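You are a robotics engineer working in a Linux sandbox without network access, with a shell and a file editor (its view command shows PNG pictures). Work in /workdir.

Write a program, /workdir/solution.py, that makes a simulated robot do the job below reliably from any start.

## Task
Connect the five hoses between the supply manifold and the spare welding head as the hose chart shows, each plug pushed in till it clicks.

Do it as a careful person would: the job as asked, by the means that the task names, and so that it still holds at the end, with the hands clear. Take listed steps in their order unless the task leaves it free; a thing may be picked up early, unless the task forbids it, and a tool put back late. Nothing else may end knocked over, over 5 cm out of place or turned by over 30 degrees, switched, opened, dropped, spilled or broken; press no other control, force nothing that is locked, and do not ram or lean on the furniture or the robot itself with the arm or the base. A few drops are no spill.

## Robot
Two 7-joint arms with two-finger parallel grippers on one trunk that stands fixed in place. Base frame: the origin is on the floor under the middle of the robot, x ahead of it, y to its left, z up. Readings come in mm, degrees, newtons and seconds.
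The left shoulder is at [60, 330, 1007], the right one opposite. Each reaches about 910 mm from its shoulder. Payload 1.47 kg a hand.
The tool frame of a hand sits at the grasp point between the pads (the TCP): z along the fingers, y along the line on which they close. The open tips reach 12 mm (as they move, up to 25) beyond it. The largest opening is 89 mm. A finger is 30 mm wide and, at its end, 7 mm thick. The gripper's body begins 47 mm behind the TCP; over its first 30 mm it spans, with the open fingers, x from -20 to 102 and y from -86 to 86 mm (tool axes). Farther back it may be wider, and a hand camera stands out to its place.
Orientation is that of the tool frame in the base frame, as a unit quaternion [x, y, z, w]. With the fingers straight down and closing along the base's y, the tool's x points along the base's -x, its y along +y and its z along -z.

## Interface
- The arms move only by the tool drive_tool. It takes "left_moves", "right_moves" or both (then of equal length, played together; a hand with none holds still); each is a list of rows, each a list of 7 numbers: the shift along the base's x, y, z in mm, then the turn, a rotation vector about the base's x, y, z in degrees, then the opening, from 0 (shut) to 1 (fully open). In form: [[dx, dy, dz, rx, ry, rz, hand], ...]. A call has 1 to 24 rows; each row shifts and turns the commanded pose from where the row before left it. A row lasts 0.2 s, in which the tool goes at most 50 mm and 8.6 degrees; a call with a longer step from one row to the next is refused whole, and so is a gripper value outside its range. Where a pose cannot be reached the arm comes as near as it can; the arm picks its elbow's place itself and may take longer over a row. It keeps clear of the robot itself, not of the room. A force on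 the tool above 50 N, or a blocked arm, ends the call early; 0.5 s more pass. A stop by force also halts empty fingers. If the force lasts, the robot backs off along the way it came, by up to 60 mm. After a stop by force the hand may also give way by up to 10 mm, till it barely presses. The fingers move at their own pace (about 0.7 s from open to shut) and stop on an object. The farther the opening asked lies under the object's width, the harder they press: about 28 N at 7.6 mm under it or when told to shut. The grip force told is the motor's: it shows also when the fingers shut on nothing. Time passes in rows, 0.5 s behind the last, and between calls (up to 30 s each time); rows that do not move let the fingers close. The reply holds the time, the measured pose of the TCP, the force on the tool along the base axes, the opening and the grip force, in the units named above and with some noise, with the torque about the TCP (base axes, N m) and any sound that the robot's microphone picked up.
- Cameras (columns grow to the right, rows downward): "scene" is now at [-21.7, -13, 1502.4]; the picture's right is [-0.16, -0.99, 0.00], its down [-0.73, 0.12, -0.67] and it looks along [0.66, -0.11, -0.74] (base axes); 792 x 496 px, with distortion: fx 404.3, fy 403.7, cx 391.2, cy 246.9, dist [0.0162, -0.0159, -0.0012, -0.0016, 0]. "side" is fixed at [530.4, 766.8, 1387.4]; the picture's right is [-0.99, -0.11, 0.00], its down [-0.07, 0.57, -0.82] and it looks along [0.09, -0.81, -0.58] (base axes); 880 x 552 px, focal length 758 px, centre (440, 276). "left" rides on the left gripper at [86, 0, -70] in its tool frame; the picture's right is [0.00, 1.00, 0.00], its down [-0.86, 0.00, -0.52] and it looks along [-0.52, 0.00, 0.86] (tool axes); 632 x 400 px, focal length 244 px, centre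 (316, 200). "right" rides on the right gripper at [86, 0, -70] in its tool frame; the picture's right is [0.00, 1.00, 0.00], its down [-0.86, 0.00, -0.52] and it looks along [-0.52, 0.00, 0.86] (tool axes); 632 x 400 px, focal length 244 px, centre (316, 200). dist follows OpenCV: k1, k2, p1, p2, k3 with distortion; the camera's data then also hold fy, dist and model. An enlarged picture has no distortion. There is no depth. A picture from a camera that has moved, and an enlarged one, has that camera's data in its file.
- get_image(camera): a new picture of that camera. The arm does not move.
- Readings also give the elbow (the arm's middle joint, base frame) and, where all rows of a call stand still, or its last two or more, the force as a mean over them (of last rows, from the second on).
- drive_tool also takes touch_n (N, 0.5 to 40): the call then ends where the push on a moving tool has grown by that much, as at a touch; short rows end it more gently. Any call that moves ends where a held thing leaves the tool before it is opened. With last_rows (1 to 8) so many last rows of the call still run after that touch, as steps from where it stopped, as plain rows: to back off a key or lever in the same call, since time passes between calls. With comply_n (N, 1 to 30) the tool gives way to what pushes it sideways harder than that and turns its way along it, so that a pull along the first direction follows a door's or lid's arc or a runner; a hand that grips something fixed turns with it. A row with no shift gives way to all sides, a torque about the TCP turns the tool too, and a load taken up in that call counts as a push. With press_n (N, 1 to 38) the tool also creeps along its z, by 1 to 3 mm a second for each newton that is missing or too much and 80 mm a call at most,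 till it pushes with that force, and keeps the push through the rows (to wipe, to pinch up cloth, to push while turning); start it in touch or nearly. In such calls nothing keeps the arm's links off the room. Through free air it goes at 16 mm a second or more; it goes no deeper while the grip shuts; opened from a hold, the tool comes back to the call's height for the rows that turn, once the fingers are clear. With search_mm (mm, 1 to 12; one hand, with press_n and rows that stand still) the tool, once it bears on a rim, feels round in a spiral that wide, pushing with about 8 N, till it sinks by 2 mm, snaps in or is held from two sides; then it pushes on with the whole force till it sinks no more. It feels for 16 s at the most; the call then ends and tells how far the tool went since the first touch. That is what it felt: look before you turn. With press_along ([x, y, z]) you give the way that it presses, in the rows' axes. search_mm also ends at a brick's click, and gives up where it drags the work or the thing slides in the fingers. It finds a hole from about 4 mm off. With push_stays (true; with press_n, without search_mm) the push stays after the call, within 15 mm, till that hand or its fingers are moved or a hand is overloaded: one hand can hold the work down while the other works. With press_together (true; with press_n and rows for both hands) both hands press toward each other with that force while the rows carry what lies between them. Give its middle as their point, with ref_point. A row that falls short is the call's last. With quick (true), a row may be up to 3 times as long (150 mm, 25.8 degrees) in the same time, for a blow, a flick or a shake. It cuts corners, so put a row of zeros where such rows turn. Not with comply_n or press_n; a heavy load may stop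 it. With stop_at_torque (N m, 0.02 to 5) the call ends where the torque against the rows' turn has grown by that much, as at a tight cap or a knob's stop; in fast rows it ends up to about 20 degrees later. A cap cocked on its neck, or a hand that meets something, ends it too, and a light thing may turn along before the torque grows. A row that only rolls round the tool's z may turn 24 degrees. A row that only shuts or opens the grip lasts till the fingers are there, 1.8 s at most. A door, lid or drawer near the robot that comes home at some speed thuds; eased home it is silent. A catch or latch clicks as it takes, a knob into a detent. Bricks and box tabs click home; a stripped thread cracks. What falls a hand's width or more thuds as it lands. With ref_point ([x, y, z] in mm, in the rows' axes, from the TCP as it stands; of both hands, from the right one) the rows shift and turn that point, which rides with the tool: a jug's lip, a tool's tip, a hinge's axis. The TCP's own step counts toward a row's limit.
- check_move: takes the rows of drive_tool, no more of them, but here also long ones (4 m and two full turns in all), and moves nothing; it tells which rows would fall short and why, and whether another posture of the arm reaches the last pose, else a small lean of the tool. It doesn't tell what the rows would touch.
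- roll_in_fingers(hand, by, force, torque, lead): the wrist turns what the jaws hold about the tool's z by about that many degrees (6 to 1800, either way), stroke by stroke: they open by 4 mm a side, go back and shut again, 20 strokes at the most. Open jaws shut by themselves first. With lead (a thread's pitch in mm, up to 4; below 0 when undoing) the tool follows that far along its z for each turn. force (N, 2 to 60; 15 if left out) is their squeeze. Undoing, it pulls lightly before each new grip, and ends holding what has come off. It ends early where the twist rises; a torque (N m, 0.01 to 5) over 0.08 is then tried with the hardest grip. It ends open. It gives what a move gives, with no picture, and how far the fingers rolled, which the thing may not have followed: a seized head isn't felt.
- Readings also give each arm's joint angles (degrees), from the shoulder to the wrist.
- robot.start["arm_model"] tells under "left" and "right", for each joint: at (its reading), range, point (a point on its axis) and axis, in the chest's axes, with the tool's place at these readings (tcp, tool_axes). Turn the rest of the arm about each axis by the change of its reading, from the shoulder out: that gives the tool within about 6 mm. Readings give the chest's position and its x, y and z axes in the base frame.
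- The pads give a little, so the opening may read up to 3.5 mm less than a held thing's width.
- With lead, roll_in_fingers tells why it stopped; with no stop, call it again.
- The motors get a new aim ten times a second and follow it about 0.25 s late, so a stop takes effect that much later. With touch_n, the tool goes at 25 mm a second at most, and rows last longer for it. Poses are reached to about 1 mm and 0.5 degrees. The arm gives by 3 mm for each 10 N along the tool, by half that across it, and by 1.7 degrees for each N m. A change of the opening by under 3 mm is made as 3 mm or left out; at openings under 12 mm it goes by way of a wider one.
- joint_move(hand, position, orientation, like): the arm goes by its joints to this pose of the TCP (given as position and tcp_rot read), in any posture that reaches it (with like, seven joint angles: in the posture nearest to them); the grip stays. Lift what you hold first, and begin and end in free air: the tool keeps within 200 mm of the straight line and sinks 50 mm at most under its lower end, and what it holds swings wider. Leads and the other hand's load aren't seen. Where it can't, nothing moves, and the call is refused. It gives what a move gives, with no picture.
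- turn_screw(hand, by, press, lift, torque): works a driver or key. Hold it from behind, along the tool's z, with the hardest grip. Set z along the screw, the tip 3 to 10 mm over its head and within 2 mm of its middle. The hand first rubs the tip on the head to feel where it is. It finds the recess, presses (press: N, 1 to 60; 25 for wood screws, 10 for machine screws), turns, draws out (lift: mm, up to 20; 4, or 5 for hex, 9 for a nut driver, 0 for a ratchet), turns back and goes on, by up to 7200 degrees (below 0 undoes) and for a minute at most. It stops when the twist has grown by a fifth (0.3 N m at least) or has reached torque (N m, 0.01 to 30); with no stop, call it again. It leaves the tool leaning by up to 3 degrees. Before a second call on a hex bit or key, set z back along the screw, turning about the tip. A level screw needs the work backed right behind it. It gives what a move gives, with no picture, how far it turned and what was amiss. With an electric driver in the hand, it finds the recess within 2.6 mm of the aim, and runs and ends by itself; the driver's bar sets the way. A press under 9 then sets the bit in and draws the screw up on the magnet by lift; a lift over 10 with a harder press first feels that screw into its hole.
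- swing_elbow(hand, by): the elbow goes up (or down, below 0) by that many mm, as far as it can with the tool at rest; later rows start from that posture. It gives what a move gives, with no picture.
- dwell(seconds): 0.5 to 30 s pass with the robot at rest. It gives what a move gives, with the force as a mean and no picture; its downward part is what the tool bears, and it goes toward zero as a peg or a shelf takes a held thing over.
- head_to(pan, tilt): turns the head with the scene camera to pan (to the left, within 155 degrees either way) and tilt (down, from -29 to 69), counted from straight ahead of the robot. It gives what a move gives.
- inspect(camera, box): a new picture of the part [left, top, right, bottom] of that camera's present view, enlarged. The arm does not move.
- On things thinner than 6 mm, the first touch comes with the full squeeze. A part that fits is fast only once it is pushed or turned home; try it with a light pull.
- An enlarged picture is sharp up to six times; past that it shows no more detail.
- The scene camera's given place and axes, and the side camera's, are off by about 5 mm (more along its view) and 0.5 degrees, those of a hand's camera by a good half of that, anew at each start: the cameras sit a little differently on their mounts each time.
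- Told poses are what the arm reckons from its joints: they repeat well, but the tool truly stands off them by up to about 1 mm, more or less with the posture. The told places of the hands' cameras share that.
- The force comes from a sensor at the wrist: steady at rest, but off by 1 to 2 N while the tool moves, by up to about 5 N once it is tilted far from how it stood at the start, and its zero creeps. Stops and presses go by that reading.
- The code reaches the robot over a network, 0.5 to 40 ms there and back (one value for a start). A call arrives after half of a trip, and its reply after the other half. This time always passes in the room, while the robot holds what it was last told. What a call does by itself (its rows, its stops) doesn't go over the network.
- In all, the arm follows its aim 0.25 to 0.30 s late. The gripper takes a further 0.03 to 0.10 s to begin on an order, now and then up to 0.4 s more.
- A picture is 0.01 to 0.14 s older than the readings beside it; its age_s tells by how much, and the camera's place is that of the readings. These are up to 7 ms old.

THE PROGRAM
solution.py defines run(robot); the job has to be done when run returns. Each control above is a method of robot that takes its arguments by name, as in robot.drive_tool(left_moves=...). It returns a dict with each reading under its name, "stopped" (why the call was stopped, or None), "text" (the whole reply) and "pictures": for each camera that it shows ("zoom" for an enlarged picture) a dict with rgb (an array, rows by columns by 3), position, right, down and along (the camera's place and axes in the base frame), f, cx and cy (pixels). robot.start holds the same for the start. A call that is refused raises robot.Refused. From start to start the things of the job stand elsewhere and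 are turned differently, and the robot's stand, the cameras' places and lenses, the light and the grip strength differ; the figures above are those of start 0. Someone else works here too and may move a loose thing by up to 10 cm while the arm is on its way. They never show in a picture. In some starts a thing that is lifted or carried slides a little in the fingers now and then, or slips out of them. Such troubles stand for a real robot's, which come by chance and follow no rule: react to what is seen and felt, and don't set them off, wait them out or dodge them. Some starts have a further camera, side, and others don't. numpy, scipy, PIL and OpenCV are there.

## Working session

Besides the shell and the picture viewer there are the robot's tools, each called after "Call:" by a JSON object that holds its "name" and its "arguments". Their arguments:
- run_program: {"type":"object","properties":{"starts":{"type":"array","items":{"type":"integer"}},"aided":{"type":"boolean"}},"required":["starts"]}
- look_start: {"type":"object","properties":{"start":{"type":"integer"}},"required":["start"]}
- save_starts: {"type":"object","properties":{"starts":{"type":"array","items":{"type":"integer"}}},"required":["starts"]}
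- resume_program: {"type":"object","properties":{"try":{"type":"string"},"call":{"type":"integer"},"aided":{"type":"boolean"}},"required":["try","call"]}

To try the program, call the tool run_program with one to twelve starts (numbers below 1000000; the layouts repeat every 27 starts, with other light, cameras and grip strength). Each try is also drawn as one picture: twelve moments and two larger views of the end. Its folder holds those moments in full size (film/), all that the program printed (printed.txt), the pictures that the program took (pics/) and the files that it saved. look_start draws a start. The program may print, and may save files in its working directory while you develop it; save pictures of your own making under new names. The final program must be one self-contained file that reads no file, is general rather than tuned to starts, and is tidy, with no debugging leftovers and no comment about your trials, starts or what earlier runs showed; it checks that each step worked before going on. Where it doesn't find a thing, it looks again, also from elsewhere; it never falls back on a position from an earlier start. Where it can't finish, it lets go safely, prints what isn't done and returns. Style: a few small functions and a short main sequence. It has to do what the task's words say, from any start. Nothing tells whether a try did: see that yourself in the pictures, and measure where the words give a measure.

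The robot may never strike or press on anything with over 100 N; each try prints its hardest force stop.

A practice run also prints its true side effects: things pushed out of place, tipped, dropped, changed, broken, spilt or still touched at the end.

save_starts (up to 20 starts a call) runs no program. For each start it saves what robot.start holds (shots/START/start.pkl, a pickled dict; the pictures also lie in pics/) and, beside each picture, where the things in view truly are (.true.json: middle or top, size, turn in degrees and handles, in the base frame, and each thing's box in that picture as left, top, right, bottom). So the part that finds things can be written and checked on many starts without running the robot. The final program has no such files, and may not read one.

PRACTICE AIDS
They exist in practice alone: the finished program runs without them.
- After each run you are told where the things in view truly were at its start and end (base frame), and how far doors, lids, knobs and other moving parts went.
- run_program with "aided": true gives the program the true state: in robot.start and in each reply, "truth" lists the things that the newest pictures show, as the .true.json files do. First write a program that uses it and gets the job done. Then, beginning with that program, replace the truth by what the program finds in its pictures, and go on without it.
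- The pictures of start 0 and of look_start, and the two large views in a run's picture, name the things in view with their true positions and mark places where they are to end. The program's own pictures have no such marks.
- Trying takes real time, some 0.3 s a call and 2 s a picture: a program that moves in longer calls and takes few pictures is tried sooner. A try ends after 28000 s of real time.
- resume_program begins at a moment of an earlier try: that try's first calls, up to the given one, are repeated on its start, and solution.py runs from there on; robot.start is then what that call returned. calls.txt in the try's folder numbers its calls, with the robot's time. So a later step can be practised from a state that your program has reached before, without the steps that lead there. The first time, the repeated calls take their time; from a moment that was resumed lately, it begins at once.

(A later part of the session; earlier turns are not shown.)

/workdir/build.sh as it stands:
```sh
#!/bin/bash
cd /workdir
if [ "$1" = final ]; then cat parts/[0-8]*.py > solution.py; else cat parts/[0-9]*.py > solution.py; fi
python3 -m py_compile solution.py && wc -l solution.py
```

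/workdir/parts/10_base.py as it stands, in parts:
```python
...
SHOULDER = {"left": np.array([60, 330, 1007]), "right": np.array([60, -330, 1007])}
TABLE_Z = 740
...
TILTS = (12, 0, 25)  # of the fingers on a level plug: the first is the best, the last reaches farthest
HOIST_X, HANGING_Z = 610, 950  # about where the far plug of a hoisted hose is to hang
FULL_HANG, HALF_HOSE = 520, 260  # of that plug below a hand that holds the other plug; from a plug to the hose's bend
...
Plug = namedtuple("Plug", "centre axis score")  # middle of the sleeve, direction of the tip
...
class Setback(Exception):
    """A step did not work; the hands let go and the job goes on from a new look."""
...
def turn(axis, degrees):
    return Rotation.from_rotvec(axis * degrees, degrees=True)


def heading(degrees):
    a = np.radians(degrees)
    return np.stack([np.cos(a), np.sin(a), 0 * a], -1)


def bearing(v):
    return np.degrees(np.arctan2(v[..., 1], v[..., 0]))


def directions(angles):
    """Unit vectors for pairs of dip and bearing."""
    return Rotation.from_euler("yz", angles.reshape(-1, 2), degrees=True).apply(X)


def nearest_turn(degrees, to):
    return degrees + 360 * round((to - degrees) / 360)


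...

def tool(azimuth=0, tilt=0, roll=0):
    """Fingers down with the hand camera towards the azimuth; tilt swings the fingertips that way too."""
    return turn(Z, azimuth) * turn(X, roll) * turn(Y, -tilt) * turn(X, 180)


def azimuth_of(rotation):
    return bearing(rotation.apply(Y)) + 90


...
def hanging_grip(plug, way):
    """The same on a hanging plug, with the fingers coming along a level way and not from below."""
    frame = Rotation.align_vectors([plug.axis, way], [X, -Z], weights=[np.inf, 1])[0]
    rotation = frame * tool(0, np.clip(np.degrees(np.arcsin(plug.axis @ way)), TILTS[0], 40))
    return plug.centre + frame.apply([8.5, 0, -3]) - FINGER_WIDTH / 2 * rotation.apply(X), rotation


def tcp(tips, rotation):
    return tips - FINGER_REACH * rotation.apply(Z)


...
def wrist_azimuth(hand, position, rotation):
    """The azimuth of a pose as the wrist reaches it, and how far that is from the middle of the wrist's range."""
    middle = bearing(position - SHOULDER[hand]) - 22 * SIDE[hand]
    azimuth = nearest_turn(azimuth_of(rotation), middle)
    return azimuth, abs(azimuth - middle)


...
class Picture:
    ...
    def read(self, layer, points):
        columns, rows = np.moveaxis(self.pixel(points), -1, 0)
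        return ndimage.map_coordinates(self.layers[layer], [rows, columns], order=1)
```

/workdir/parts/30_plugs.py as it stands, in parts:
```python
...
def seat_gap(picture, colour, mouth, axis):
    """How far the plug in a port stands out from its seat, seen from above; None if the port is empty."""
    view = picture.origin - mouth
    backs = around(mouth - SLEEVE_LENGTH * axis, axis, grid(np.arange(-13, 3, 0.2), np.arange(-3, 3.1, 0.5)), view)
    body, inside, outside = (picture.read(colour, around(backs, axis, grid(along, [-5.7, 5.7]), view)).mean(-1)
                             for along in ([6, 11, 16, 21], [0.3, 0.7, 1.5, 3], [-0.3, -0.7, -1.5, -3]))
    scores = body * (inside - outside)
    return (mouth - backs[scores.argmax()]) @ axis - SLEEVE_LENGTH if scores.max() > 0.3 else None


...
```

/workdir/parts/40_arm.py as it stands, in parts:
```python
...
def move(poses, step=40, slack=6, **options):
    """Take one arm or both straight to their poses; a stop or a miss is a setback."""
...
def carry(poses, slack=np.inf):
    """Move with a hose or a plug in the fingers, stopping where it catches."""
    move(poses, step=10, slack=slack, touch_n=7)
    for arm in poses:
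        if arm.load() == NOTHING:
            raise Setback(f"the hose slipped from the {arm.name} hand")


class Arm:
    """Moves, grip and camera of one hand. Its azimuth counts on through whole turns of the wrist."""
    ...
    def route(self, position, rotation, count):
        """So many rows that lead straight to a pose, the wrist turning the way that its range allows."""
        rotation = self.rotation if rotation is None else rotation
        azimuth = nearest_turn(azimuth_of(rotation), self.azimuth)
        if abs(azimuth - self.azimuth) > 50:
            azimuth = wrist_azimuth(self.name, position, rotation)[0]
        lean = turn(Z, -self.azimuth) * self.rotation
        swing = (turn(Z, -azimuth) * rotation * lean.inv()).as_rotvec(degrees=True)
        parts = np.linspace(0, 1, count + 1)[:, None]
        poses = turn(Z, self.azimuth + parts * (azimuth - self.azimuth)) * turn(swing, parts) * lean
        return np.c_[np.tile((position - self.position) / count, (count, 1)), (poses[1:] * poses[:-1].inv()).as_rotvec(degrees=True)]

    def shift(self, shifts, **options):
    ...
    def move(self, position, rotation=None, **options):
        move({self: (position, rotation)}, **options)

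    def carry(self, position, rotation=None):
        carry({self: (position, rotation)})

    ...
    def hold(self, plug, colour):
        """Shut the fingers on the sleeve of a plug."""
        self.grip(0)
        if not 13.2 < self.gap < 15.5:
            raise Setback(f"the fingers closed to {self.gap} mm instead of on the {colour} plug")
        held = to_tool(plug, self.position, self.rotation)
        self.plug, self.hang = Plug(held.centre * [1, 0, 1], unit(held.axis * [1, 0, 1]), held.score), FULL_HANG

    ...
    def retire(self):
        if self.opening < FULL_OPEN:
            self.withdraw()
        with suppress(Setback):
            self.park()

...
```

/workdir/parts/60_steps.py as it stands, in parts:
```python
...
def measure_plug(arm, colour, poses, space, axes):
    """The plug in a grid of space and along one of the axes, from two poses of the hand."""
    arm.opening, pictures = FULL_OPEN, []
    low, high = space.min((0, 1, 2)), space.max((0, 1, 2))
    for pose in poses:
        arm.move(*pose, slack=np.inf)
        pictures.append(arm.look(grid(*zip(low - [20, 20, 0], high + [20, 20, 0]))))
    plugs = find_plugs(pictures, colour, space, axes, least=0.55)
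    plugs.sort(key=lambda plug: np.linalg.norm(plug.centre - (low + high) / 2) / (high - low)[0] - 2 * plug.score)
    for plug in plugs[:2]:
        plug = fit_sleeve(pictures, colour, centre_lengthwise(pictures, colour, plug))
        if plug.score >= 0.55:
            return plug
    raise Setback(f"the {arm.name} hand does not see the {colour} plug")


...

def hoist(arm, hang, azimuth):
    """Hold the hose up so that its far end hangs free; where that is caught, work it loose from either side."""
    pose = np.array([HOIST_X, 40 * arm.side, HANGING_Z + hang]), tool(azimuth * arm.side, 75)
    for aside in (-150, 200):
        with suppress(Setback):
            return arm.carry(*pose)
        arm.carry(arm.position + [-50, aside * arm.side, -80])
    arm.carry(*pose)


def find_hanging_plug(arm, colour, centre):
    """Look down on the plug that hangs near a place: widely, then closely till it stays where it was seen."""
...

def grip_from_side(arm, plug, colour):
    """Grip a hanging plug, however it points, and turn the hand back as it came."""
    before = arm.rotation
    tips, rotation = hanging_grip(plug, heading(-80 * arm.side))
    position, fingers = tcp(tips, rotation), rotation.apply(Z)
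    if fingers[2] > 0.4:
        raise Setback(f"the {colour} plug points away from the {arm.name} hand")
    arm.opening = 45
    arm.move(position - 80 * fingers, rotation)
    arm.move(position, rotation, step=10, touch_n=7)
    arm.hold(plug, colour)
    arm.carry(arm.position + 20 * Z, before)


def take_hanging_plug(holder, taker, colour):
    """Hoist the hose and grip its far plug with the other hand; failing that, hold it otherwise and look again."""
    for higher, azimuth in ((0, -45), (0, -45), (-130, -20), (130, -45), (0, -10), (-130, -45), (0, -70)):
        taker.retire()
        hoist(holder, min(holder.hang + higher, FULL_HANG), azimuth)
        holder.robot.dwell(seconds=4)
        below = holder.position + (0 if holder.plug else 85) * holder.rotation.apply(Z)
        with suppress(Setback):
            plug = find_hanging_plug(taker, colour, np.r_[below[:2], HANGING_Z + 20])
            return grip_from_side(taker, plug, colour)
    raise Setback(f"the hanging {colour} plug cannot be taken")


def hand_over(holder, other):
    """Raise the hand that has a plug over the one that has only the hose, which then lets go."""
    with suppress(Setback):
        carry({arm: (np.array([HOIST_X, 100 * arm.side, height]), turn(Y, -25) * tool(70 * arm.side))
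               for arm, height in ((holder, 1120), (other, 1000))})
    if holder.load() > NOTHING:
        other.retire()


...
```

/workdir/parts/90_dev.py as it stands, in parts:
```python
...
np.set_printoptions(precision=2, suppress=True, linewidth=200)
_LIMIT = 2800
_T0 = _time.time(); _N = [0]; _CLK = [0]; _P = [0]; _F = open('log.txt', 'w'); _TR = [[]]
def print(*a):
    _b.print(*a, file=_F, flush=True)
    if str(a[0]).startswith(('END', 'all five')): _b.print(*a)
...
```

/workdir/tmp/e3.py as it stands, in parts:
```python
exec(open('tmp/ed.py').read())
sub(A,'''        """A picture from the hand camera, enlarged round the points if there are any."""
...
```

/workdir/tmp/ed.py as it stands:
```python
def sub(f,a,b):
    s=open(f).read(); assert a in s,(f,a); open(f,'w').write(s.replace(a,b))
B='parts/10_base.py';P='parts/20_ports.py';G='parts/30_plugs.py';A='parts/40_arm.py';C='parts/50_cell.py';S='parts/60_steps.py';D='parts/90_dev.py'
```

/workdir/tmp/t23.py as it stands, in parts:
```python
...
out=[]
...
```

```bash
cd /workdir && cat > tmp/e.py <<'E'
exec(open('tmp/ed.py').read())
sub(B,'''def tool(azimuth=0, tilt=0, roll=0):''','''def tool(azimuth=0, tilt=0):''')
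sub(B,'''turn(Z, azimuth) * turn(X, roll) * turn(Y, -tilt)''','''turn(Z, azimuth) * turn(Y, -tilt)''')
sub(B,'''    return bearing(rotation.apply(Y)) + 90
''','''    """How far the tool is turned about the vertical, apart from its lean."""
    return 2 * bearing(rotation.as_quat())
''')
sub(B,'''TILTS[0], 40))''','''TILTS[0], TILTS[-1]))''')
sub(A,'''        if abs(azimuth - self.azimuth) > 50:
            azimuth = wrist_azimuth(self.name, position, rotation)[0]
        lean = turn(Z, -self.azimuth) * self.rotation
        swing = (turn(Z, -azimuth) * rotation * lean.inv()).as_rotvec(degrees=True)
        parts = np.linspace(0, 1, count + 1)[:, None]
        poses = turn(Z, self.azimuth + parts * (azimuth - self.azimuth)) * turn(swing, parts) * lean
        return np.c_[np.tile((position - self.position) / count, (count, 1)), (poses[1:] * poses[:-1].inv()).as_rotvec(degrees=True)]
''','''        if abs(azimuth - self.azimuth) > 100:
            azimuth = wrist_azimuth(self.name, position, rotation)[0]
        leans = [(pose * tool(azimuth_of(pose)).inv()).as_rotvec() for pose in (self.rotation, rotation)]
        azimuths = np.linspace([self.azimuth], [azimuth], count + 1)
        poses = Rotation.from_rotvec(np.linspace(*leans, count + 1)) * tool(azimuths)
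        shifts = np.tile((position - self.position) / count, (count, 1))
        return np.c_[shifts, (poses[1:] * poses[:-1].inv()).as_rotvec(degrees=True)]
''')
sub(G,'scores.max() > 0.3 else None','scores.max() > 0.52 else None')
sub(S,'least=0.55)','least=0.45)')
sub(S,'''def hoist(arm, hang, azimuth):''','''def hoist(arm, hang, rotation):''')
sub(S,'''HANGING_Z + hang]), tool(azimuth * arm.side, 75)
    for aside in (-150, 200):
        with suppress(Setback):
            return arm.carry(*pose)
        arm.carry(arm.position + [-50, aside * arm.side, -80])
    arm.carry(*pose)
''','''HANGING_Z + min(hang, FULL_HANG)]), rotation
    for aside in (-150, 200):
        with suppress(Setback):
            return carry({arm: pose}, slack=100)
        arm.carry(arm.position + [-50, aside * arm.side, -80])
    carry({arm: pose}, slack=100)
''')
s=open(S).read()
a=s.index('def grip_from_side');b=s.index('def hand_over')
s=s[:a]+'''def grip_from_side(arm, plug, colour):
    """Grip a hanging plug, unless the hand would meet its hose or the table or would have to twist far."""
    way = heading(-80 * arm.side)
    tips, rotation = hanging_grip(plug, way)
    position, fingers = tcp(tips, rotation), rotation.apply(Z)
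    if plug.axis @ way > 0.8 or abs(fingers @ np.cross(way, Z)) > 0.55 or fingers[2] > 0.4 or tips[2] < TABLE_Z + 145:
        raise Setback(f"the {colour} plug hangs awkwardly for the {arm.name} hand")
    arm.opening = 45
    arm.move(position - 80 * fingers, rotation)
    arm.move(position, rotation, step=10, touch_n=7)
    arm.hold(plug, colour)


def take_hanging_plug(holder, taker, colour):
    """Hoist the hose and grip its far plug with the other hand; failing that, hold it otherwise and look again."""
    for higher, (azimuth, tilt) in product((0, -130, 130), ((-45, 75), (-10, 75), (-85, 90))):
        taker.retire()
        hoist(holder, holder.hang + higher, tool(azimuth * holder.side, tilt))
        holder.robot.dwell(seconds=4)
        below = holder.position + (0 if holder.plug else 85) * holder.rotation.apply(Z)
        with suppress(Setback):
            plug = find_hanging_plug(taker, colour, np.r_[below[:2], HANGING_Z + 20])
            return grip_from_side(taker, plug, colour)
    raise Setback(f"the hanging {colour} plug cannot be taken")


'''+s[b:]
open(S,'w').write(s)
sub(D,'_LIMIT = 2800','_LIMIT = 2000')
E
python3 tmp/e.py && ./build.sh && cat > tmp/t24.py <<'E'
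import sys;sys.path.insert(0,'/workdir/tmp')
from off import *
print([round(nearest_turn(azimuth_of(r),0),1) for r in (tool(100,-78),tool(-170,12),turn(Y,-25)*tool(70),tool(85,90),turn(Y,-15)*tool(-120))])
a=Arm.__new__(Arm);a.name='left';a.side=1
def test(p0,r0,az,p1,r1):
    a.position=np.array(p0,float);a.rotation=r0;a.azimuth=nearest_turn(azimuth_of(r0),az)
    rows=a.route(np.array(p1,float),r1,10);p,r=a.position,r0;out=[]
    for row in rows:
        p=p+row[:3];r=turn(row[3:],1)*r;f=r.apply(Z);w=p-247*f-SHOULDER['left']
        out.append(int(np.hypot(w@f,np.linalg.norm(np.cross(w,f))-76)))
    print(round(a.azimuth),np.linalg.norm(rows[:,3:],axis=1).round(1),out,round((r*r1.inv()).magnitude(),6))
for dip,b in ((90,0),(35,180),(0,180),(0,0),(0,-39),(20,100),(0,-130)):
    pl=Plug(np.array([615,-60,950.]),directions(np.array([dip,b]))[0],1);t,r=hanging_grip(pl,heading(-80))
    test([630,66,1097],tool(100,-55),100,tcp(t,r)-80*r.apply(Z),r)
    test(tcp(t,r),r,100,[585,268,985],tool(0,12))
test([610,100,1120],turn(Y,-25)*tool(70),70,[610,40,1470],tool(-45,75))
test([610,40,1470],tool(-45,75),-45,[610,40,1470],tool(-85,90))
test([610,40,1470],tool(-85,90),-45,[585,268,985],tool(0,12))
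E
python3 tmp/t24.py
```

```text
1130 solution.py
[np.float64(100.0), np.float64(-170.0), np.float64(70.0), np.float64(85.0), np.float64(-120.0)]
100 [2.3 2.3 2.3 2.3 2.3 2.3 2.3 2.3 2.3 2.3] [498, 487, 477, 467, 458, 450, 443, 437, 431, 427] 0.0
100 [13.1 13.2 13.2 13.2 13.2 13.2 13.2 13.2 13.2 13.2] [448, 441, 438, 438, 439, 442, 446, 449, 451, 451] 0.0
100 [5.7 5.7 5.7 5.7 5.7 5.7 5.7 5.7 5.6 5.6] [509, 509, 509, 509, 511, 513, 515, 518, 522, 527] 0.0
140 [16.7 16.7 16.7 16.8 16.8 16.8 16.8 16.8 16.8 16.8] [517, 508, 500, 494, 488, 483, 477, 470, 462, 451] 0.0
100 [9.2 9.2 9.2 9.2 9.2 9.2 9.2 9.1 9.1 9.1] [511, 513, 516, 520, 525, 530, 537, 545, 554, 563] 0.0
168 [19.8 19.9 19.9 19.9 19.9 20.  20.  20.  20.  20. ] [542, 529, 518, 510, 502, 494, 486, 476, 465, 451] 0.0
100 [9.6 9.6 9.6 9.6 9.6 9.6 9.6 9.6 9.6 9.6] [493, 477, 463, 450, 439, 429, 421, 416, 412, 410] 0.0
12 [9. 9. 9. 9. 9. 9. 9. 9. 9. 9.] [430, 420, 416, 416, 419, 425, 432, 440, 446, 451] 0.0
100 [10.6 10.6 10.7 10.7 10.7 10.7 10.7 10.8 10.8 10.8] [511, 513, 516, 519, 524, 529, 535, 542, 551, 560] 0.0
-14 [9.3 9.3 9.3 9.3 9.3 9.3 9.3 9.3 9.3 9.3] [536, 525, 516, 508, 501, 494, 486, 476, 465, 451] 0.0
100 [4.7 4.7 4.7 4.7 4.7 4.7 4.7 4.7 4.7 4.7] [518, 528, 538, 549, 562, 575, 590, 605, 622, 639] 0.0
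100 [10.2 10.2 10.2 10.2 10.2 10.2 10.2 10.2 10.2 10.2] [594, 575, 555, 537, 520, 504, 489, 475, 462, 451] 0.0
100 [26.8 26.8 26.8 26.8 26.7 26.7 26.7 26.7 26.7 26.7] [487, 465, 444, 426, 410, 396, 385, 376, 370, 366] 0.0
205 [22.8 22.9 22.9 22.9 22.9 22.9 22.9 23.  23.  23. ] [406, 394, 388, 388, 392, 401, 413, 426, 439, 451] 0.0
70 [11.9 11.9 11.9 11.9 11.9 11.9 12.  12.  12.  12. ] [532, 535, 540, 545, 550, 557, 564, 571, 580, 589] 0.0
-45 [4.4 4.4 4.4 4.4 4.4 4.4 4.4 4.5 4.5 4.5] [596, 602, 607, 612, 617, 620, 623, 626, 627, 628] 0.0
-85 [11.8 11.8 11.8 11.7 11.7 11.7 11.7 11.7 11.7 11.7] [615, 604, 591, 578, 562, 544, 524, 500, 476, 451] 0.0
```

```bash
cd /workdir && sed -i 's/abs(azimuth - self.azimuth) > 100/abs(azimuth - self.azimuth) > 120/' parts/40_arm.py && ./build.sh
```

```text
1130 solution.py
```

Call:
{"name": "run_program", "arguments": {"starts": [31,139,85,112,46,57,88,29,33,39,52,49], "aided": true}}

```text
start 31: the program ran to its end; ended at 2005 s after 893 calls; force stops 0; side effects: none; picture: runs/036_start31/film.png
truly, at the start (base frame, mm): blue hose middle [659.0, 76.0, 763.0]; blue hose plug middle [735.0, 35.0, 747.0], turned -27.0 degrees; blue hose plug middle [693.0, 58.0, 750.0], turned -38.0 degrees; red hose middle [695.0, -221.0, 744.0]; red hose plug middle [629.0, -72.0, 747.0], turned -172.0 degrees; red hose plug middle [672.0, -55.0, 747.0], turned 175.0 degrees; green hose middle [665.0, 181.0, 744.0]; green hose plug middle [609.0, 26.0, 747.0], turned 154.0 degrees; green hose plug middle [568.0, 48.0, 747.0], turned -28.0 degrees; yellow hose middle [494.0, -171.0, 739.0]; yellow hose plug middle [539.0, -13.0, 747.0], turned -27.0 degrees; yellow hose plug middle [581.0, -32.0, 747.0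], turned -25.0 degrees; white hose middle [739.0, -390.0, 744.0]; white hose plug middle [585.0, -448.0, 747.0], turned 136.0 degrees; white hose plug middle [575.0, -404.0, 747.0], turned -109.0 degrees
truly, at the end (base frame, mm): blue hose middle [668.0, 115.0, 787.0]; blue hose plug middle [717.0, 268.0, 798.0], turned 94.0 degrees; blue hose plug middle [718.0, -64.0, 798.0], turned -91.0 degrees; red hose middle [575.0, 118.0, 796.0]; red hose plug middle [731.0, 64.0, 750.0], turned 20.0 degrees; red hose plug middle [715.0, 220.0, 797.0], turned 92.0 degrees; green hose middle [631.0, 72.0, 796.0]; green hose plug middle [717.0, -159.0, 798.0], turned -94.0 degrees; green hose plug middle [717.0, 315.0, 798.0], turned 93.0 degrees; yellow hose middle [583.0, -35.0, 774.0]; yellow hose plug middle [718.0, 124.0, 798.0], turned -86.0 degrees; yellow hose plug middle [718.0, -208.0, 798.0], turned 89.0 degrees; white hose middle [614.0, -44.0, 799.0]; white hose plug middle [718.0, -256.0, 798.0], turned -42.0 degrees; white hose plug middle [718.0, 172.0, 798.0], turned -89.0 degrees
END calls 892 clock 2004.2 real 5498

start 139: the program ran to its end; ended at 1517 s after 651 calls; force stops 4, the hardest at 65 N; side effects: red hose a on the floor; red hose b on the floor; picture: runs/036_start139/film.png
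truly, at the start (base frame, mm): blue hose middle [659.0, 76.0, 763.0]; blue hose plug middle [735.0, 35.0, 747.0], turned -27.0 degrees; blue hose plug middle [693.0, 58.0, 750.0], turned -38.0 degrees; red hose middle [695.0, -221.0, 744.0]; red hose plug middle [629.0, -72.0, 747.0], turned -172.0 degrees; red hose plug middle [672.0, -55.0, 747.0], turned 175.0 degrees; green hose middle [665.0, 181.0, 744.0]; green hose plug middle [609.0, 26.0, 747.0], turned 154.0 degrees; green hose plug middle [568.0, 48.0, 747.0], turned -28.0 degrees; yellow hose middle [494.0, -171.0, 739.0]; yellow hose plug middle [539.0, -13.0, 747.0], turned -27.0 degrees; yellow hose plug middle [581.0, -32.0, 747.0], turned -25.0 degrees; white hose middle [739.0, -390.0, 744.0]; white hose plug middle [585.0, -448.0, 747.0], turned 136.0 degrees; white hose plug middle [575.0, -404.0, 747.0], turned -109.0 degrees
truly, at the end (base frame, mm): blue hose middle [665.0, 121.0, 764.0]; blue hose plug middle [718.0, 268.0, 798.0], turned -91.0 degrees; blue hose plug middle [718.0, -64.0, 798.0], turned -89.0 degrees; red hose middle [390.0, -81.0, 21.0]; red hose plug middle [233.0, 21.0, 10.0], turned -161.0 degrees; red hose plug middle [576.0, 11.0, 8.0], turned 109.0 degrees; green hose middle [633.0, 74.0, 803.0]; green hose plug middle [718.0, -160.0, 798.0], turned 89.0 degrees; green hose plug middle [718.0, 316.0, 798.0], turned 91.0 degrees; yellow hose middle [583.0, -36.0, 779.0]; yellow hose plug middle [718.0, 124.0, 798.0], turned -87.0 degrees; yellow hose plug middle [718.0, -208.0, 798.0], turned 89.0 degrees; white hose middle [632.0, -43.0, 802.0]; white hose plug middle [718.0, -255.0, 798.0], turned -94.0 degrees; white hose plug middle [718.0, 171.0, 798.0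], turned -88.0 degrees
END calls 651 clock 1517.2 real 4243

start 85: the program ran to its end; ended at 1389 s after 607 calls; force stops 2, the hardest at 71 N; side effects: red hose a on the floor; red hose b on the floor; picture: runs/036_start85/film.png
truly, at the start (base frame, mm): blue hose middle [659.0, 76.0, 763.0]; blue hose plug middle [735.0, 35.0, 747.0], turned -27.0 degrees; blue hose plug middle [693.0, 58.0, 750.0], turned -38.0 degrees; red hose middle [695.0, -221.0, 744.0]; red hose plug middle [629.0, -72.0, 747.0], turned -172.0 degrees; red hose plug middle [672.0, -55.0, 747.0], turned 175.0 degrees; green hose middle [665.0, 181.0, 744.0]; green hose plug middle [609.0, 26.0, 747.0], turned 154.0 degrees; green hose plug middle [568.0, 48.0, 747.0], turned -28.0 degrees; yellow hose middle [494.0, -171.0, 739.0]; yellow hose plug middle [539.0, -13.0, 747.0], turned -27.0 degrees; yellow hose plug middle [581.0, -32.0, 747.0], turned -25.0 degrees; white hose middle [739.0, -390.0, 744.0]; white hose plug middle [585.0, -448.0, 747.0], turned 136.0 degrees; white hose plug middle [575.0, -404.0, 747.0], turned -109.0 degrees
truly, at the end (base frame, mm): blue hose middle [659.0, 119.0, 762.0]; blue hose plug middle [718.0, 268.0, 798.0], turned -91.0 degrees; blue hose plug middle [718.0, -64.0, 798.0], turned -90.0 degrees; red hose middle [377.0, -118.0, 25.0]; red hose plug middle [262.0, 3.0, 7.0], turned -172.0 degrees; red hose plug middle [547.0, -55.0, 8.0], turned 97.0 degrees; green hose middle [636.0, 69.0, 790.0]; green hose plug middle [717.0, 315.0, 798.0], turned -87.0 degrees; green hose plug middle [717.0, -159.0, 798.0], turned 89.0 degrees; yellow hose middle [590.0, -37.0, 772.0]; yellow hose plug middle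 [718.0, -208.0, 798.0], turned -88.0 degrees; yellow hose plug middle [718.0, 124.0, 798.0], turned -89.0 degrees; white hose middle [618.0, -43.0, 800.0]; white hose plug middle [718.0, -256.0, 798.0], turned -86.0 degrees; white hose plug middle [718.0, 172.0, 798.0], turned -88.0 degrees
END calls 607 clock 1389.2 real 3874

start 112: the program ran to its end; ended at 1799 s after 764 calls; force stops 0; side effects: none; picture: runs/036_start112/film.png
truly, at the start (base frame, mm): blue hose middle [659.0, 76.0, 763.0]; blue hose plug middle [735.0, 35.0, 747.0], turned -27.0 degrees; blue hose plug middle [693.0, 58.0, 750.0], turned -38.0 degrees; red hose middle [695.0, -221.0, 744.0]; red hose plug middle [629.0, -72.0, 747.0], turned -172.0 degrees; red hose plug middle [672.0, -55.0, 747.0], turned 175.0 degrees; green hose middle [665.0, 181.0, 744.0]; green hose plug middle [609.0, 26.0, 747.0], turned 154.0 degrees; green hose plug middle [568.0, 48.0, 747.0], turned -28.0 degrees; yellow hose middle [494.0, -171.0, 739.0]; yellow hose plug middle [539.0, -13.0, 747.0], turned -27.0 degrees; yellow hose plug middle [581.0, -32.0, 747.0], turned -25.0 degrees; white hose middle [739.0, -390.0, 744.0]; white hose plug middle [585.0, -448.0, 747.0], turned 136.0 degrees; white hose plug middle [575.0, -404.0, 747.0], turned -109.0 degrees
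truly, at the end (base frame, mm): blue hose middle [641.0, 76.0, 761.0]; blue hose plug middle [718.0, 268.0, 798.0], turned -92.0 degrees; blue hose plug middle [718.0, -64.0, 798.0], turned 89.0 degrees; red hose middle [582.0, 50.0, 777.0]; red hose plug middle [718.0, -112.0, 798.0], turned -90.0 degrees; red hose plug middle [718.0, 220.0, 797.0], turned 95.0 degrees; green hose middle [625.0, 78.0, 798.0]; green hose plug middle [718.0, -160.0, 798.0], turned 90.0 degrees; green hose plug middle [718.0, 316.0, 798.0], turned 92.0 degrees; yellow hose middle [594.0, -30.0, 787.0]; yellow hose plug middle [718.0, 124.0, 798.0], turned -90.0 degrees; yellow hose plug middle [718.0, -208.0, 798.0], turned -90.0 degrees; white hose middle [607.0, -42.0, 800.0]; white hose plug middle [718.0, -256.0, 798.0], turned -66.0 degrees; white hose plug middle [718.0, 172.0, 798.0], turned -89.0 degrees
all five hoses are connected
END calls 764 clock 1798.9 real 4883

start 46: the program ran to its end; ended at 1442 s after 616 calls; force stops 0; side effects: none; picture: runs/036_start46/film.png
truly, at the start (base frame, mm): blue hose middle [612.0, 336.0, 744.0]; blue hose plug middle [663.0, 179.0, 747.0], turned -130.0 degrees; blue hose plug middle [618.0, 171.0, 747.0], turned -27.0 degrees; red hose middle [686.0, -54.0, 745.0]; red hose plug middle [637.0, 54.0, 747.0], turned 5.0 degrees; red hose plug middle [683.0, 58.0, 747.0], turned -175.0 degrees; green hose middle [526.0, 213.0, 744.0]; green hose plug middle [572.0, 55.0, 747.0], turned -132.0 degrees; green hose plug middle [526.0, 48.0, 747.0], turned -29.0 degrees; yellow hose middle [701.0, -172.0, 750.0]; yellow hose plug middle [653.0, -32.0, 748.0], turned 24.0 degrees; yellow hose plug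 middle [691.0, -7.0, 747.0], turned 11.0 degrees; white hose middle [719.0, -346.0, 744.0]; white hose plug middle [575.0, -426.0, 747.0], turned -90.0 degrees; white hose plug middle [558.0, -383.0, 747.0], turned 136.0 degrees
truly, at the end (base frame, mm): blue hose middle [582.0, 99.0, 776.0]; blue hose plug middle [718.0, -64.0, 798.0], turned -92.0 degrees; blue hose plug middle [718.0, 268.0, 798.0], turned 91.0 degrees; red hose middle [639.0, 61.0, 788.0]; red hose plug middle [718.0, -112.0, 798.0], turned -42.0 degrees; red hose plug middle [718.0, 220.0, 798.0], turned -88.0 degrees; green hose middle [628.0, 77.0, 789.0]; green hose plug middle [718.0, 316.0, 798.0], turned -89.0 degrees; green hose plug middle [718.0, -160.0, 798.0], turned 88.0 degrees; yellow hose middle [597.0, -47.0, 777.0]; yellow hose plug middle [718.0, -208.0, 798.0], turned -90.0 degrees; yellow hose plug middle [718.0, 124.0, 798.0], turned 92.0 degrees; white hose middle [621.0, -41.0, 808.0]; white hose plug middle [718.0, -256.0, 798.0], turned -83.0 degrees; white hose plug middle [718.0, 172.0, 798.0], turned -89.0 degrees
all five hoses are connected
END calls 616 clock 1441.9 real 4230

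start 57: the program ran to its end; ended at 1128 s after 455 calls; force stops 0; side effects: none; picture: runs/036_start57/film.png
truly, at the start (base frame, mm): blue hose middle [701.0, 126.0, 744.0]; blue hose plug middle [803.0, 14.0, 747.0], turned -19.0 degrees; blue hose plug middle [759.0, 28.0, 747.0], turned 163.0 degrees; red hose middle [702.0, -197.0, 744.0]; red hose plug middle [641.0, -57.0, 747.0], turned -147.0 degrees; red hose plug middle [679.0, -31.0, 747.0], turned 38.0 degrees; green hose middle [554.0, 305.0, 744.0]; green hose plug middle [597.0, 146.0, 747.0], turned -35.0 degrees; green hose plug middle [551.0, 141.0, 747.0], turned -127.0 degrees; yellow hose middle [596.0, -90.0, 744.0]; yellow hose plug middle [631.0, 55.0, 747.0], turned 177.0 degrees; yellow hose plug middle [677.0, 54.0, 747.0], turned 1.0 degrees; white hose middle [729.0, -350.0, 744.0]; white hose plug middle [602.0, -452.0, 747.0], turned -74.0 degrees; white hose plug middle [576.0, -414.0, 747.0], turned -86.0 degrees
truly, at the end (base frame, mm): blue hose middle [585.0, 98.0, 781.0]; blue hose plug middle [718.0, 268.0, 798.0], turned -90.0 degrees; blue hose plug middle [718.0, -64.0, 798.0], turned 90.0 degrees; red hose middle [587.0, 47.0, 775.0]; red hose plug middle [718.0, -112.0, 798.0], turned -91.0 degrees; red hose plug middle [718.0, 220.0, 798.0], turned 91.0 degrees; green hose middle [626.0, 78.0, 794.0]; green hose plug middle [718.0, 315.0, 798.0], turned -88.0 degrees; green hose plug middle [718.0, -160.0, 798.0], turned 88.0 degrees; yellow hose middle [594.0, -41.0, 783.0]; yellow hose plug middle [717.0, 124.0, 798.0], turned -85.0 degrees; yellow hose plug middle [718.0, -208.0, 798.0], turned 89.0 degrees; white hose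 middle [609.0, -42.0, 790.0]; white hose plug middle [718.0, -256.0, 797.0], turned -76.0 degrees; white hose plug middle [718.0, 172.0, 798.0], turned -89.0 degrees
all five hoses are connected
END calls 455 clock 1128.3 real 3406

start 88: the program ran to its end; ended at 2004 s after 894 calls; force stops 0; side effects: white hose a is still touched; picture: runs/036_start88/film.png
truly, at the start (base frame, mm): blue hose middle [601.0, 273.0, 745.0]; blue hose plug middle [671.0, 125.0, 747.0], turned -161.0 degrees; blue hose plug middle [607.0, 106.0, 747.0], turned -175.0 degrees; red hose middle [524.0, -118.0, 743.0]; red hose plug middle [568.0, 41.0, 747.0], turned -24.0 degrees; red hose plug middle [610.0, 22.0, 747.0], turned -24.0 degrees; green hose middle [576.0, 341.0, 746.0]; green hose plug middle [597.0, 177.0, 753.0], turned -9.0 degrees; green hose plug middle [503.0, 184.0, 747.0], turned -18.0 degrees; yellow hose middle [664.0, -151.0, 747.0]; yellow hose plug middle [667.0, -33.0, 747.0], turned 53.0 degrees; yellow hose plug middle [703.0, -4.0, 747.0], turned 38.0 degrees; white hose middle [697.0, -444.0, 744.0]; white hose plug middle [534.0, -423.0, 747.0], turned 115.0 degrees; white hose plug middle [546.0, -379.0, 747.0], turned -143.0 degrees
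truly, at the end (base frame, mm): blue hose middle [583.0, 103.0, 779.0]; blue hose plug middle [718.0, 268.0, 798.0], turned -90.0 degrees; blue hose plug middle [718.0, -64.0, 798.0], turned 91.0 degrees; red hose middle [587.0, 51.0, 765.0]; red hose plug middle [718.0, -112.0, 798.0], turned 90.0 degrees; red hose plug middle [718.0, 220.0, 798.0], turned -76.0 degrees; green hose middle [631.0, 78.0, 781.0]; green hose plug middle [718.0, 315.0, 798.0], turned -88.0 degrees; green hose plug middle [718.0, -160.0, 798.0], turned 89.0 degrees; yellow hose middle [622.0, -57.0, 782.0]; yellow hose plug middle [718.0, -208.0, 798.0], turned -90.0 degrees; yellow hose plug middle [718.0, 124.0, 798.0], turned 92.0 degrees; white hose middle [617.0, -43.0, 797.0]; white hose plug middle [718.0, -256.0, 798.0], turned -81.0 degrees; white hose plug middle [718.0, 172.0, 798.0], turned -88.0 degrees
END calls 893 clock 2001.7 real 5372

start 29: the program ran to its end; ended at 1156 s after 484 calls; force stops 0; side effects: none; picture: runs/036_start29/film.png
truly, at the start (base frame, mm): blue hose middle [700.0, 157.0, 744.0]; blue hose plug middle [788.0, 16.0, 747.0], turned 5.0 degrees; blue hose plug middle [742.0, 11.0, 747.0], turned -173.0 degrees; red hose middle [594.0, -140.0, 744.0]; red hose plug middle [595.0, 25.0, 747.0], turned 117.0 degrees; red hose plug middle [641.0, 18.0, 747.0], turned 60.0 degrees; green hose middle [698.0, 242.0, 746.0]; green hose plug middle [688.0, 74.0, 747.0], turned -3.0 degrees; green hose plug middle [649.0, 100.0, 747.0], turned 125.0 degrees; yellow hose middle [675.0, -256.0, 745.0]; yellow hose plug middle [655.0, -93.0, 747.0], turned -1.0 degrees; yellow hose plug middle [692.0, -93.0, 747.0],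 turned 0.0 degrees; white hose middle [739.0, -340.0, 744.0]; white hose plug middle [608.0, -442.0, 747.0], turned 124.0 degrees; white hose plug middle [585.0, -395.0, 747.0], turned 26.0 degrees
truly, at the end (base frame, mm): blue hose middle [593.0, 108.0, 776.0]; blue hose plug middle [718.0, -64.0, 798.0], turned -91.0 degrees; blue hose plug middle [718.0, 268.0, 798.0], turned 93.0 degrees; red hose middle [582.0, 55.0, 777.0]; red hose plug middle [718.0, -112.0, 798.0], turned -92.0 degrees; red hose plug middle [718.0, 220.0, 798.0], turned 93.0 degrees; green hose middle [631.0, 79.0, 794.0]; green hose plug middle [718.0, -159.0, 798.0], turned -92.0 degrees; green hose plug middle [718.0, 316.0, 798.0], turned 92.0 degrees; yellow hose middle [581.0, -41.0, 776.0]; yellow hose plug middle [718.0, 124.0, 798.0], turned -90.0 degrees; yellow hose plug middle [718.0, -208.0, 798.0], turned 90.0 degrees; white hose middle [619.0, -41.0, 789.0]; white hose plug middle [718.0, -256.0, 798.0], turned -77.0 degrees; white hose plug middle [718.0, 172.0, 798.0], turned -90.0 degrees
all five hoses are connected
END calls 484 clock 1155.7 real 3503

start 33: the program ran to its end; ended at 1098 s after 460 calls; force stops 0; side effects: none; picture: runs/036_start33/film.png
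truly, at the start (base frame, mm): blue hose middle [709.0, 242.0, 744.0]; blue hose plug middle [716.0, 74.0, 747.0], turned -23.0 degrees; blue hose plug middle [673.0, 90.0, 747.0], turned 160.0 degrees; red hose middle [603.0, -122.0, 744.0]; red hose plug middle [552.0, 36.0, 747.0], turned 168.0 degrees; red hose plug middle [597.0, 28.0, 747.0], turned -9.0 degrees; green hose middle [504.0, 268.0, 743.0]; green hose plug middle [560.0, 113.0, 747.0], turned 12.0 degrees; green hose plug middle [515.0, 103.0, 747.0], turned 13.0 degrees; yellow hose middle [535.0, -241.0, 744.0]; yellow hose plug middle [525.0, -76.0, 747.0], turned 161.0 degrees; yellow hose plug middle [571.0, -80.0, 747.0], turned -4.0 degrees; white hose middle [804.0, -371.0, 744.0]; white hose plug middle [671.0, -468.0, 747.0], turned 158.0 degrees; white hose plug middle [649.0, -428.0, 747.0], turned -99.0 degrees
truly, at the end (base frame, mm): blue hose middle [588.0, 110.0, 772.0]; blue hose plug middle [718.0, -64.0, 798.0], turned -92.0 degrees; blue hose plug middle [718.0, 268.0, 798.0], turned 92.0 degrees; red hose middle [592.0, 58.0, 780.0]; red hose plug middle [718.0, -112.0, 798.0], turned -91.0 degrees; red hose plug middle [718.0, 220.0, 798.0], turned 92.0 degrees; green hose middle [623.0, 76.0, 795.0]; green hose plug middle [718.0, 315.0, 798.0], turned -88.0 degrees; green hose plug middle [718.0, -160.0, 798.0], turned 89.0 degrees; yellow hose middle [585.0, -39.0, 783.0]; yellow hose plug middle [718.0, -208.0, 798.0], turned -66.0 degrees; yellow hose plug middle [718.0, 124.0, 798.0], turned -90.0 degrees; white hose middle [606.0, -41.0, 780.0]; white hose plug middle [718.0, 172.0, 798.0], turned -89.0 degrees; white hose plug middle [718.0, -256.0, 798.0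], turned -75.0 degrees
all five hoses are connected
END calls 460 clock 1098.2 real 3334

start 39: the program ran to its end; ended at 1145 s after 473 calls; force stops 0; side effects: none; picture: runs/036_start39/film.png
truly, at the start (base frame, mm): blue hose middle [706.0, 203.0, 744.0]; blue hose plug middle [705.0, 36.0, 747.0], turned -27.0 degrees; blue hose plug middle [663.0, 55.0, 747.0], turned 156.0 degrees; red hose middle [522.0, -144.0, 744.0]; red hose plug middle [517.0, 21.0, 747.0], turned 34.0 degrees; red hose plug middle [563.0, 16.0, 747.0], turned 136.0 degrees; green hose middle [488.0, 393.0, 735.0]; green hose plug middle [558.0, 246.0, 747.0], turned 20.0 degrees; green hose plug middle [514.0, 231.0, 747.0], turned 19.0 degrees; yellow hose middle [591.0, -282.0, 744.0]; yellow hose plug middle [592.0, -120.0, 747.0], turned 166.0 degrees; yellow hose plug middle [638.0, -122.0, 747.0], turned 140.0 degrees; white hose middle [784.0, -392.0, 744.0]; white hose plug middle [625.0, -435.0, 747.0], turned 146.0 degrees; white hose plug middle [620.0, -389.0, 747.0], turned 103.0 degrees
truly, at the end (base frame, mm): blue hose middle [592.0, 97.0, 774.0]; blue hose plug middle [718.0, -64.0, 798.0], turned 90.0 degrees; blue hose plug middle [718.0, 268.0, 798.0], turned -34.0 degrees; red hose middle [626.0, 64.0, 780.0]; red hose plug middle [718.0, 220.0, 798.0], turned 90.0 degrees; red hose plug middle [718.0, -112.0, 798.0], turned 92.0 degrees; green hose middle [625.0, 79.0, 790.0]; green hose plug middle [718.0, 315.0, 798.0], turned 92.0 degrees; green hose plug middle [718.0, -159.0, 798.0], turned 88.0 degrees; yellow hose middle [586.0, -38.0, 781.0]; yellow hose plug middle [718.0, -208.0, 798.0], turned 45.0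 degrees; yellow hose plug middle [718.0, 124.0, 798.0], turned -90.0 degrees; white hose middle [618.0, -42.0, 801.0]; white hose plug middle [718.0, -256.0, 798.0], turned -80.0 degrees; white hose plug middle [718.0, 172.0, 798.0], turned -90.0 degrees
all five hoses are connected
END calls 473 clock 1145.2 real 3480

start 52: the program ran to its end; ended at 1164 s after 486 calls; force stops 0; side effects: none; picture: runs/036_start52/film.png
truly, at the start (base frame, mm): blue hose middle [701.0, 182.0, 744.0]; blue hose plug middle [733.0, 20.0, 747.0], turned -137.0 degrees; blue hose plug middle [687.0, 18.0, 747.0], turned -34.0 degrees; red hose middle [586.0, -213.0, 744.0]; red hose plug middle [650.0, -61.0, 747.0], turned 151.0 degrees; red hose plug middle [663.0, -73.0, 747.0], turned 160.0 degrees; green hose middle [524.0, 265.0, 744.0]; green hose plug middle [578.0, 109.0, 747.0], turned -10.0 degrees; green hose plug middle [533.0, 101.0, 747.0], turned 6.0 degrees; yellow hose middle [529.0, -222.0, 746.0]; yellow hose plug middle [521.0, -57.0, 747.0], turned -3.0 degrees; yellow hose plug middle [535.0, -63.0, 747.0], turned 7.0 degrees; white hose middle [698.0, -470.0, 744.0]; white hose plug middle [541.0, -423.0, 747.0], turned 154.0 degrees; white hose plug middle [560.0, -382.0, 747.0], turned 170.0 degrees
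truly, at the end (base frame, mm): blue hose middle [583.0, 103.0, 775.0]; blue hose plug middle [718.0, -64.0, 798.0], turned -92.0 degrees; blue hose plug middle [718.0, 268.0, 798.0], turned 92.0 degrees; red hose middle [580.0, 52.0, 779.0]; red hose plug middle [718.0, 220.0, 798.0], turned -89.0 degrees; red hose plug middle [718.0, -112.0, 798.0], turned 89.0 degrees; green hose middle [623.0, 77.0, 796.0]; green hose plug middle [718.0, 316.0, 798.0], turned -89.0 degrees; green hose plug middle [718.0, -160.0, 798.0], turned -100.0 degrees; yellow hose middle [586.0, -34.0, 780.0]; yellow hose plug middle [718.0, -208.0, 798.0], turned -92.0 degrees; yellow hose plug middle [718.0, 124.0, 798.0], turned 91.0 degrees; white hose middle [611.0, -43.0, 804.0]; white hose plug middle [718.0, -256.0, 798.0], turned -88.0 degrees; white hose plug middle [718.0, 172.0, 798.0], turned -89.0 degrees
all five hoses are connected
END calls 486 clock 1163.6 real 3397

start 49: the program ran to its end; ended at 1075 s after 442 calls; force stops 0; side effects: none; picture: runs/036_start49/film.png
truly, at the start (base frame, mm): blue hose middle [709.0, 254.0, 744.0]; blue hose plug middle [709.0, 86.0, 747.0], turned -27.0 degrees; blue hose plug middle [667.0, 105.0, 747.0], turned 158.0 degrees; red hose middle [591.0, -116.0, 745.0]; red hose plug middle [646.0, 38.0, 747.0], turned 153.0 degrees; red hose plug middle [688.0, 18.0, 747.0], turned 152.0 degrees; green hose middle [581.0, 372.0, 744.0]; green hose plug middle [589.0, 207.0, 747.0], turned -145.0 degrees; green hose plug middle [543.0, 211.0, 747.0], turned -42.0 degrees; yellow hose middle [561.0, -196.0, 748.0]; yellow hose plug middle [498.0, -43.0, 747.0], turned -164.0 degrees; yellow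 hose plug middle [543.0, -33.0, 747.0], turned -141.0 degrees; white hose middle [750.0, -348.0, 744.0]; white hose plug middle [611.0, -436.0, 747.0], turned 154.0 degrees; white hose plug middle [592.0, -394.0, 747.0], turned -103.0 degrees
truly, at the end (base frame, mm): blue hose middle [588.0, 107.0, 772.0]; blue hose plug middle [718.0, -64.0, 798.0], turned -92.0 degrees; blue hose plug middle [718.0, 268.0, 798.0], turned 91.0 degrees; red hose middle [581.0, 51.0, 777.0]; red hose plug middle [718.0, 220.0, 798.0], turned -89.0 degrees; red hose plug middle [718.0, -112.0, 798.0], turned 89.0 degrees; green hose middle [639.0, 81.0, 800.0]; green hose plug middle [718.0, -160.0, 798.0], turned 88.0 degrees; green hose plug middle [718.0, 316.0, 798.0], turned -84.0 degrees; yellow hose middle [584.0, -41.0, 772.0]; yellow hose plug middle [718.0, 124.0, 798.0], turned -87.0 degrees; yellow hose plug middle [718.0, -208.0, 798.0], turned 88.0 degrees; white hose middle [610.0, -41.0, 797.0]; white hose plug middle [718.0, -256.0, 798.0], turned -74.0 degrees; white hose plug middle [718.0, 172.0, 798.0], turned -89.0 degrees
all five hoses are connected
END calls 442 clock 1074.8 real 3370
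```

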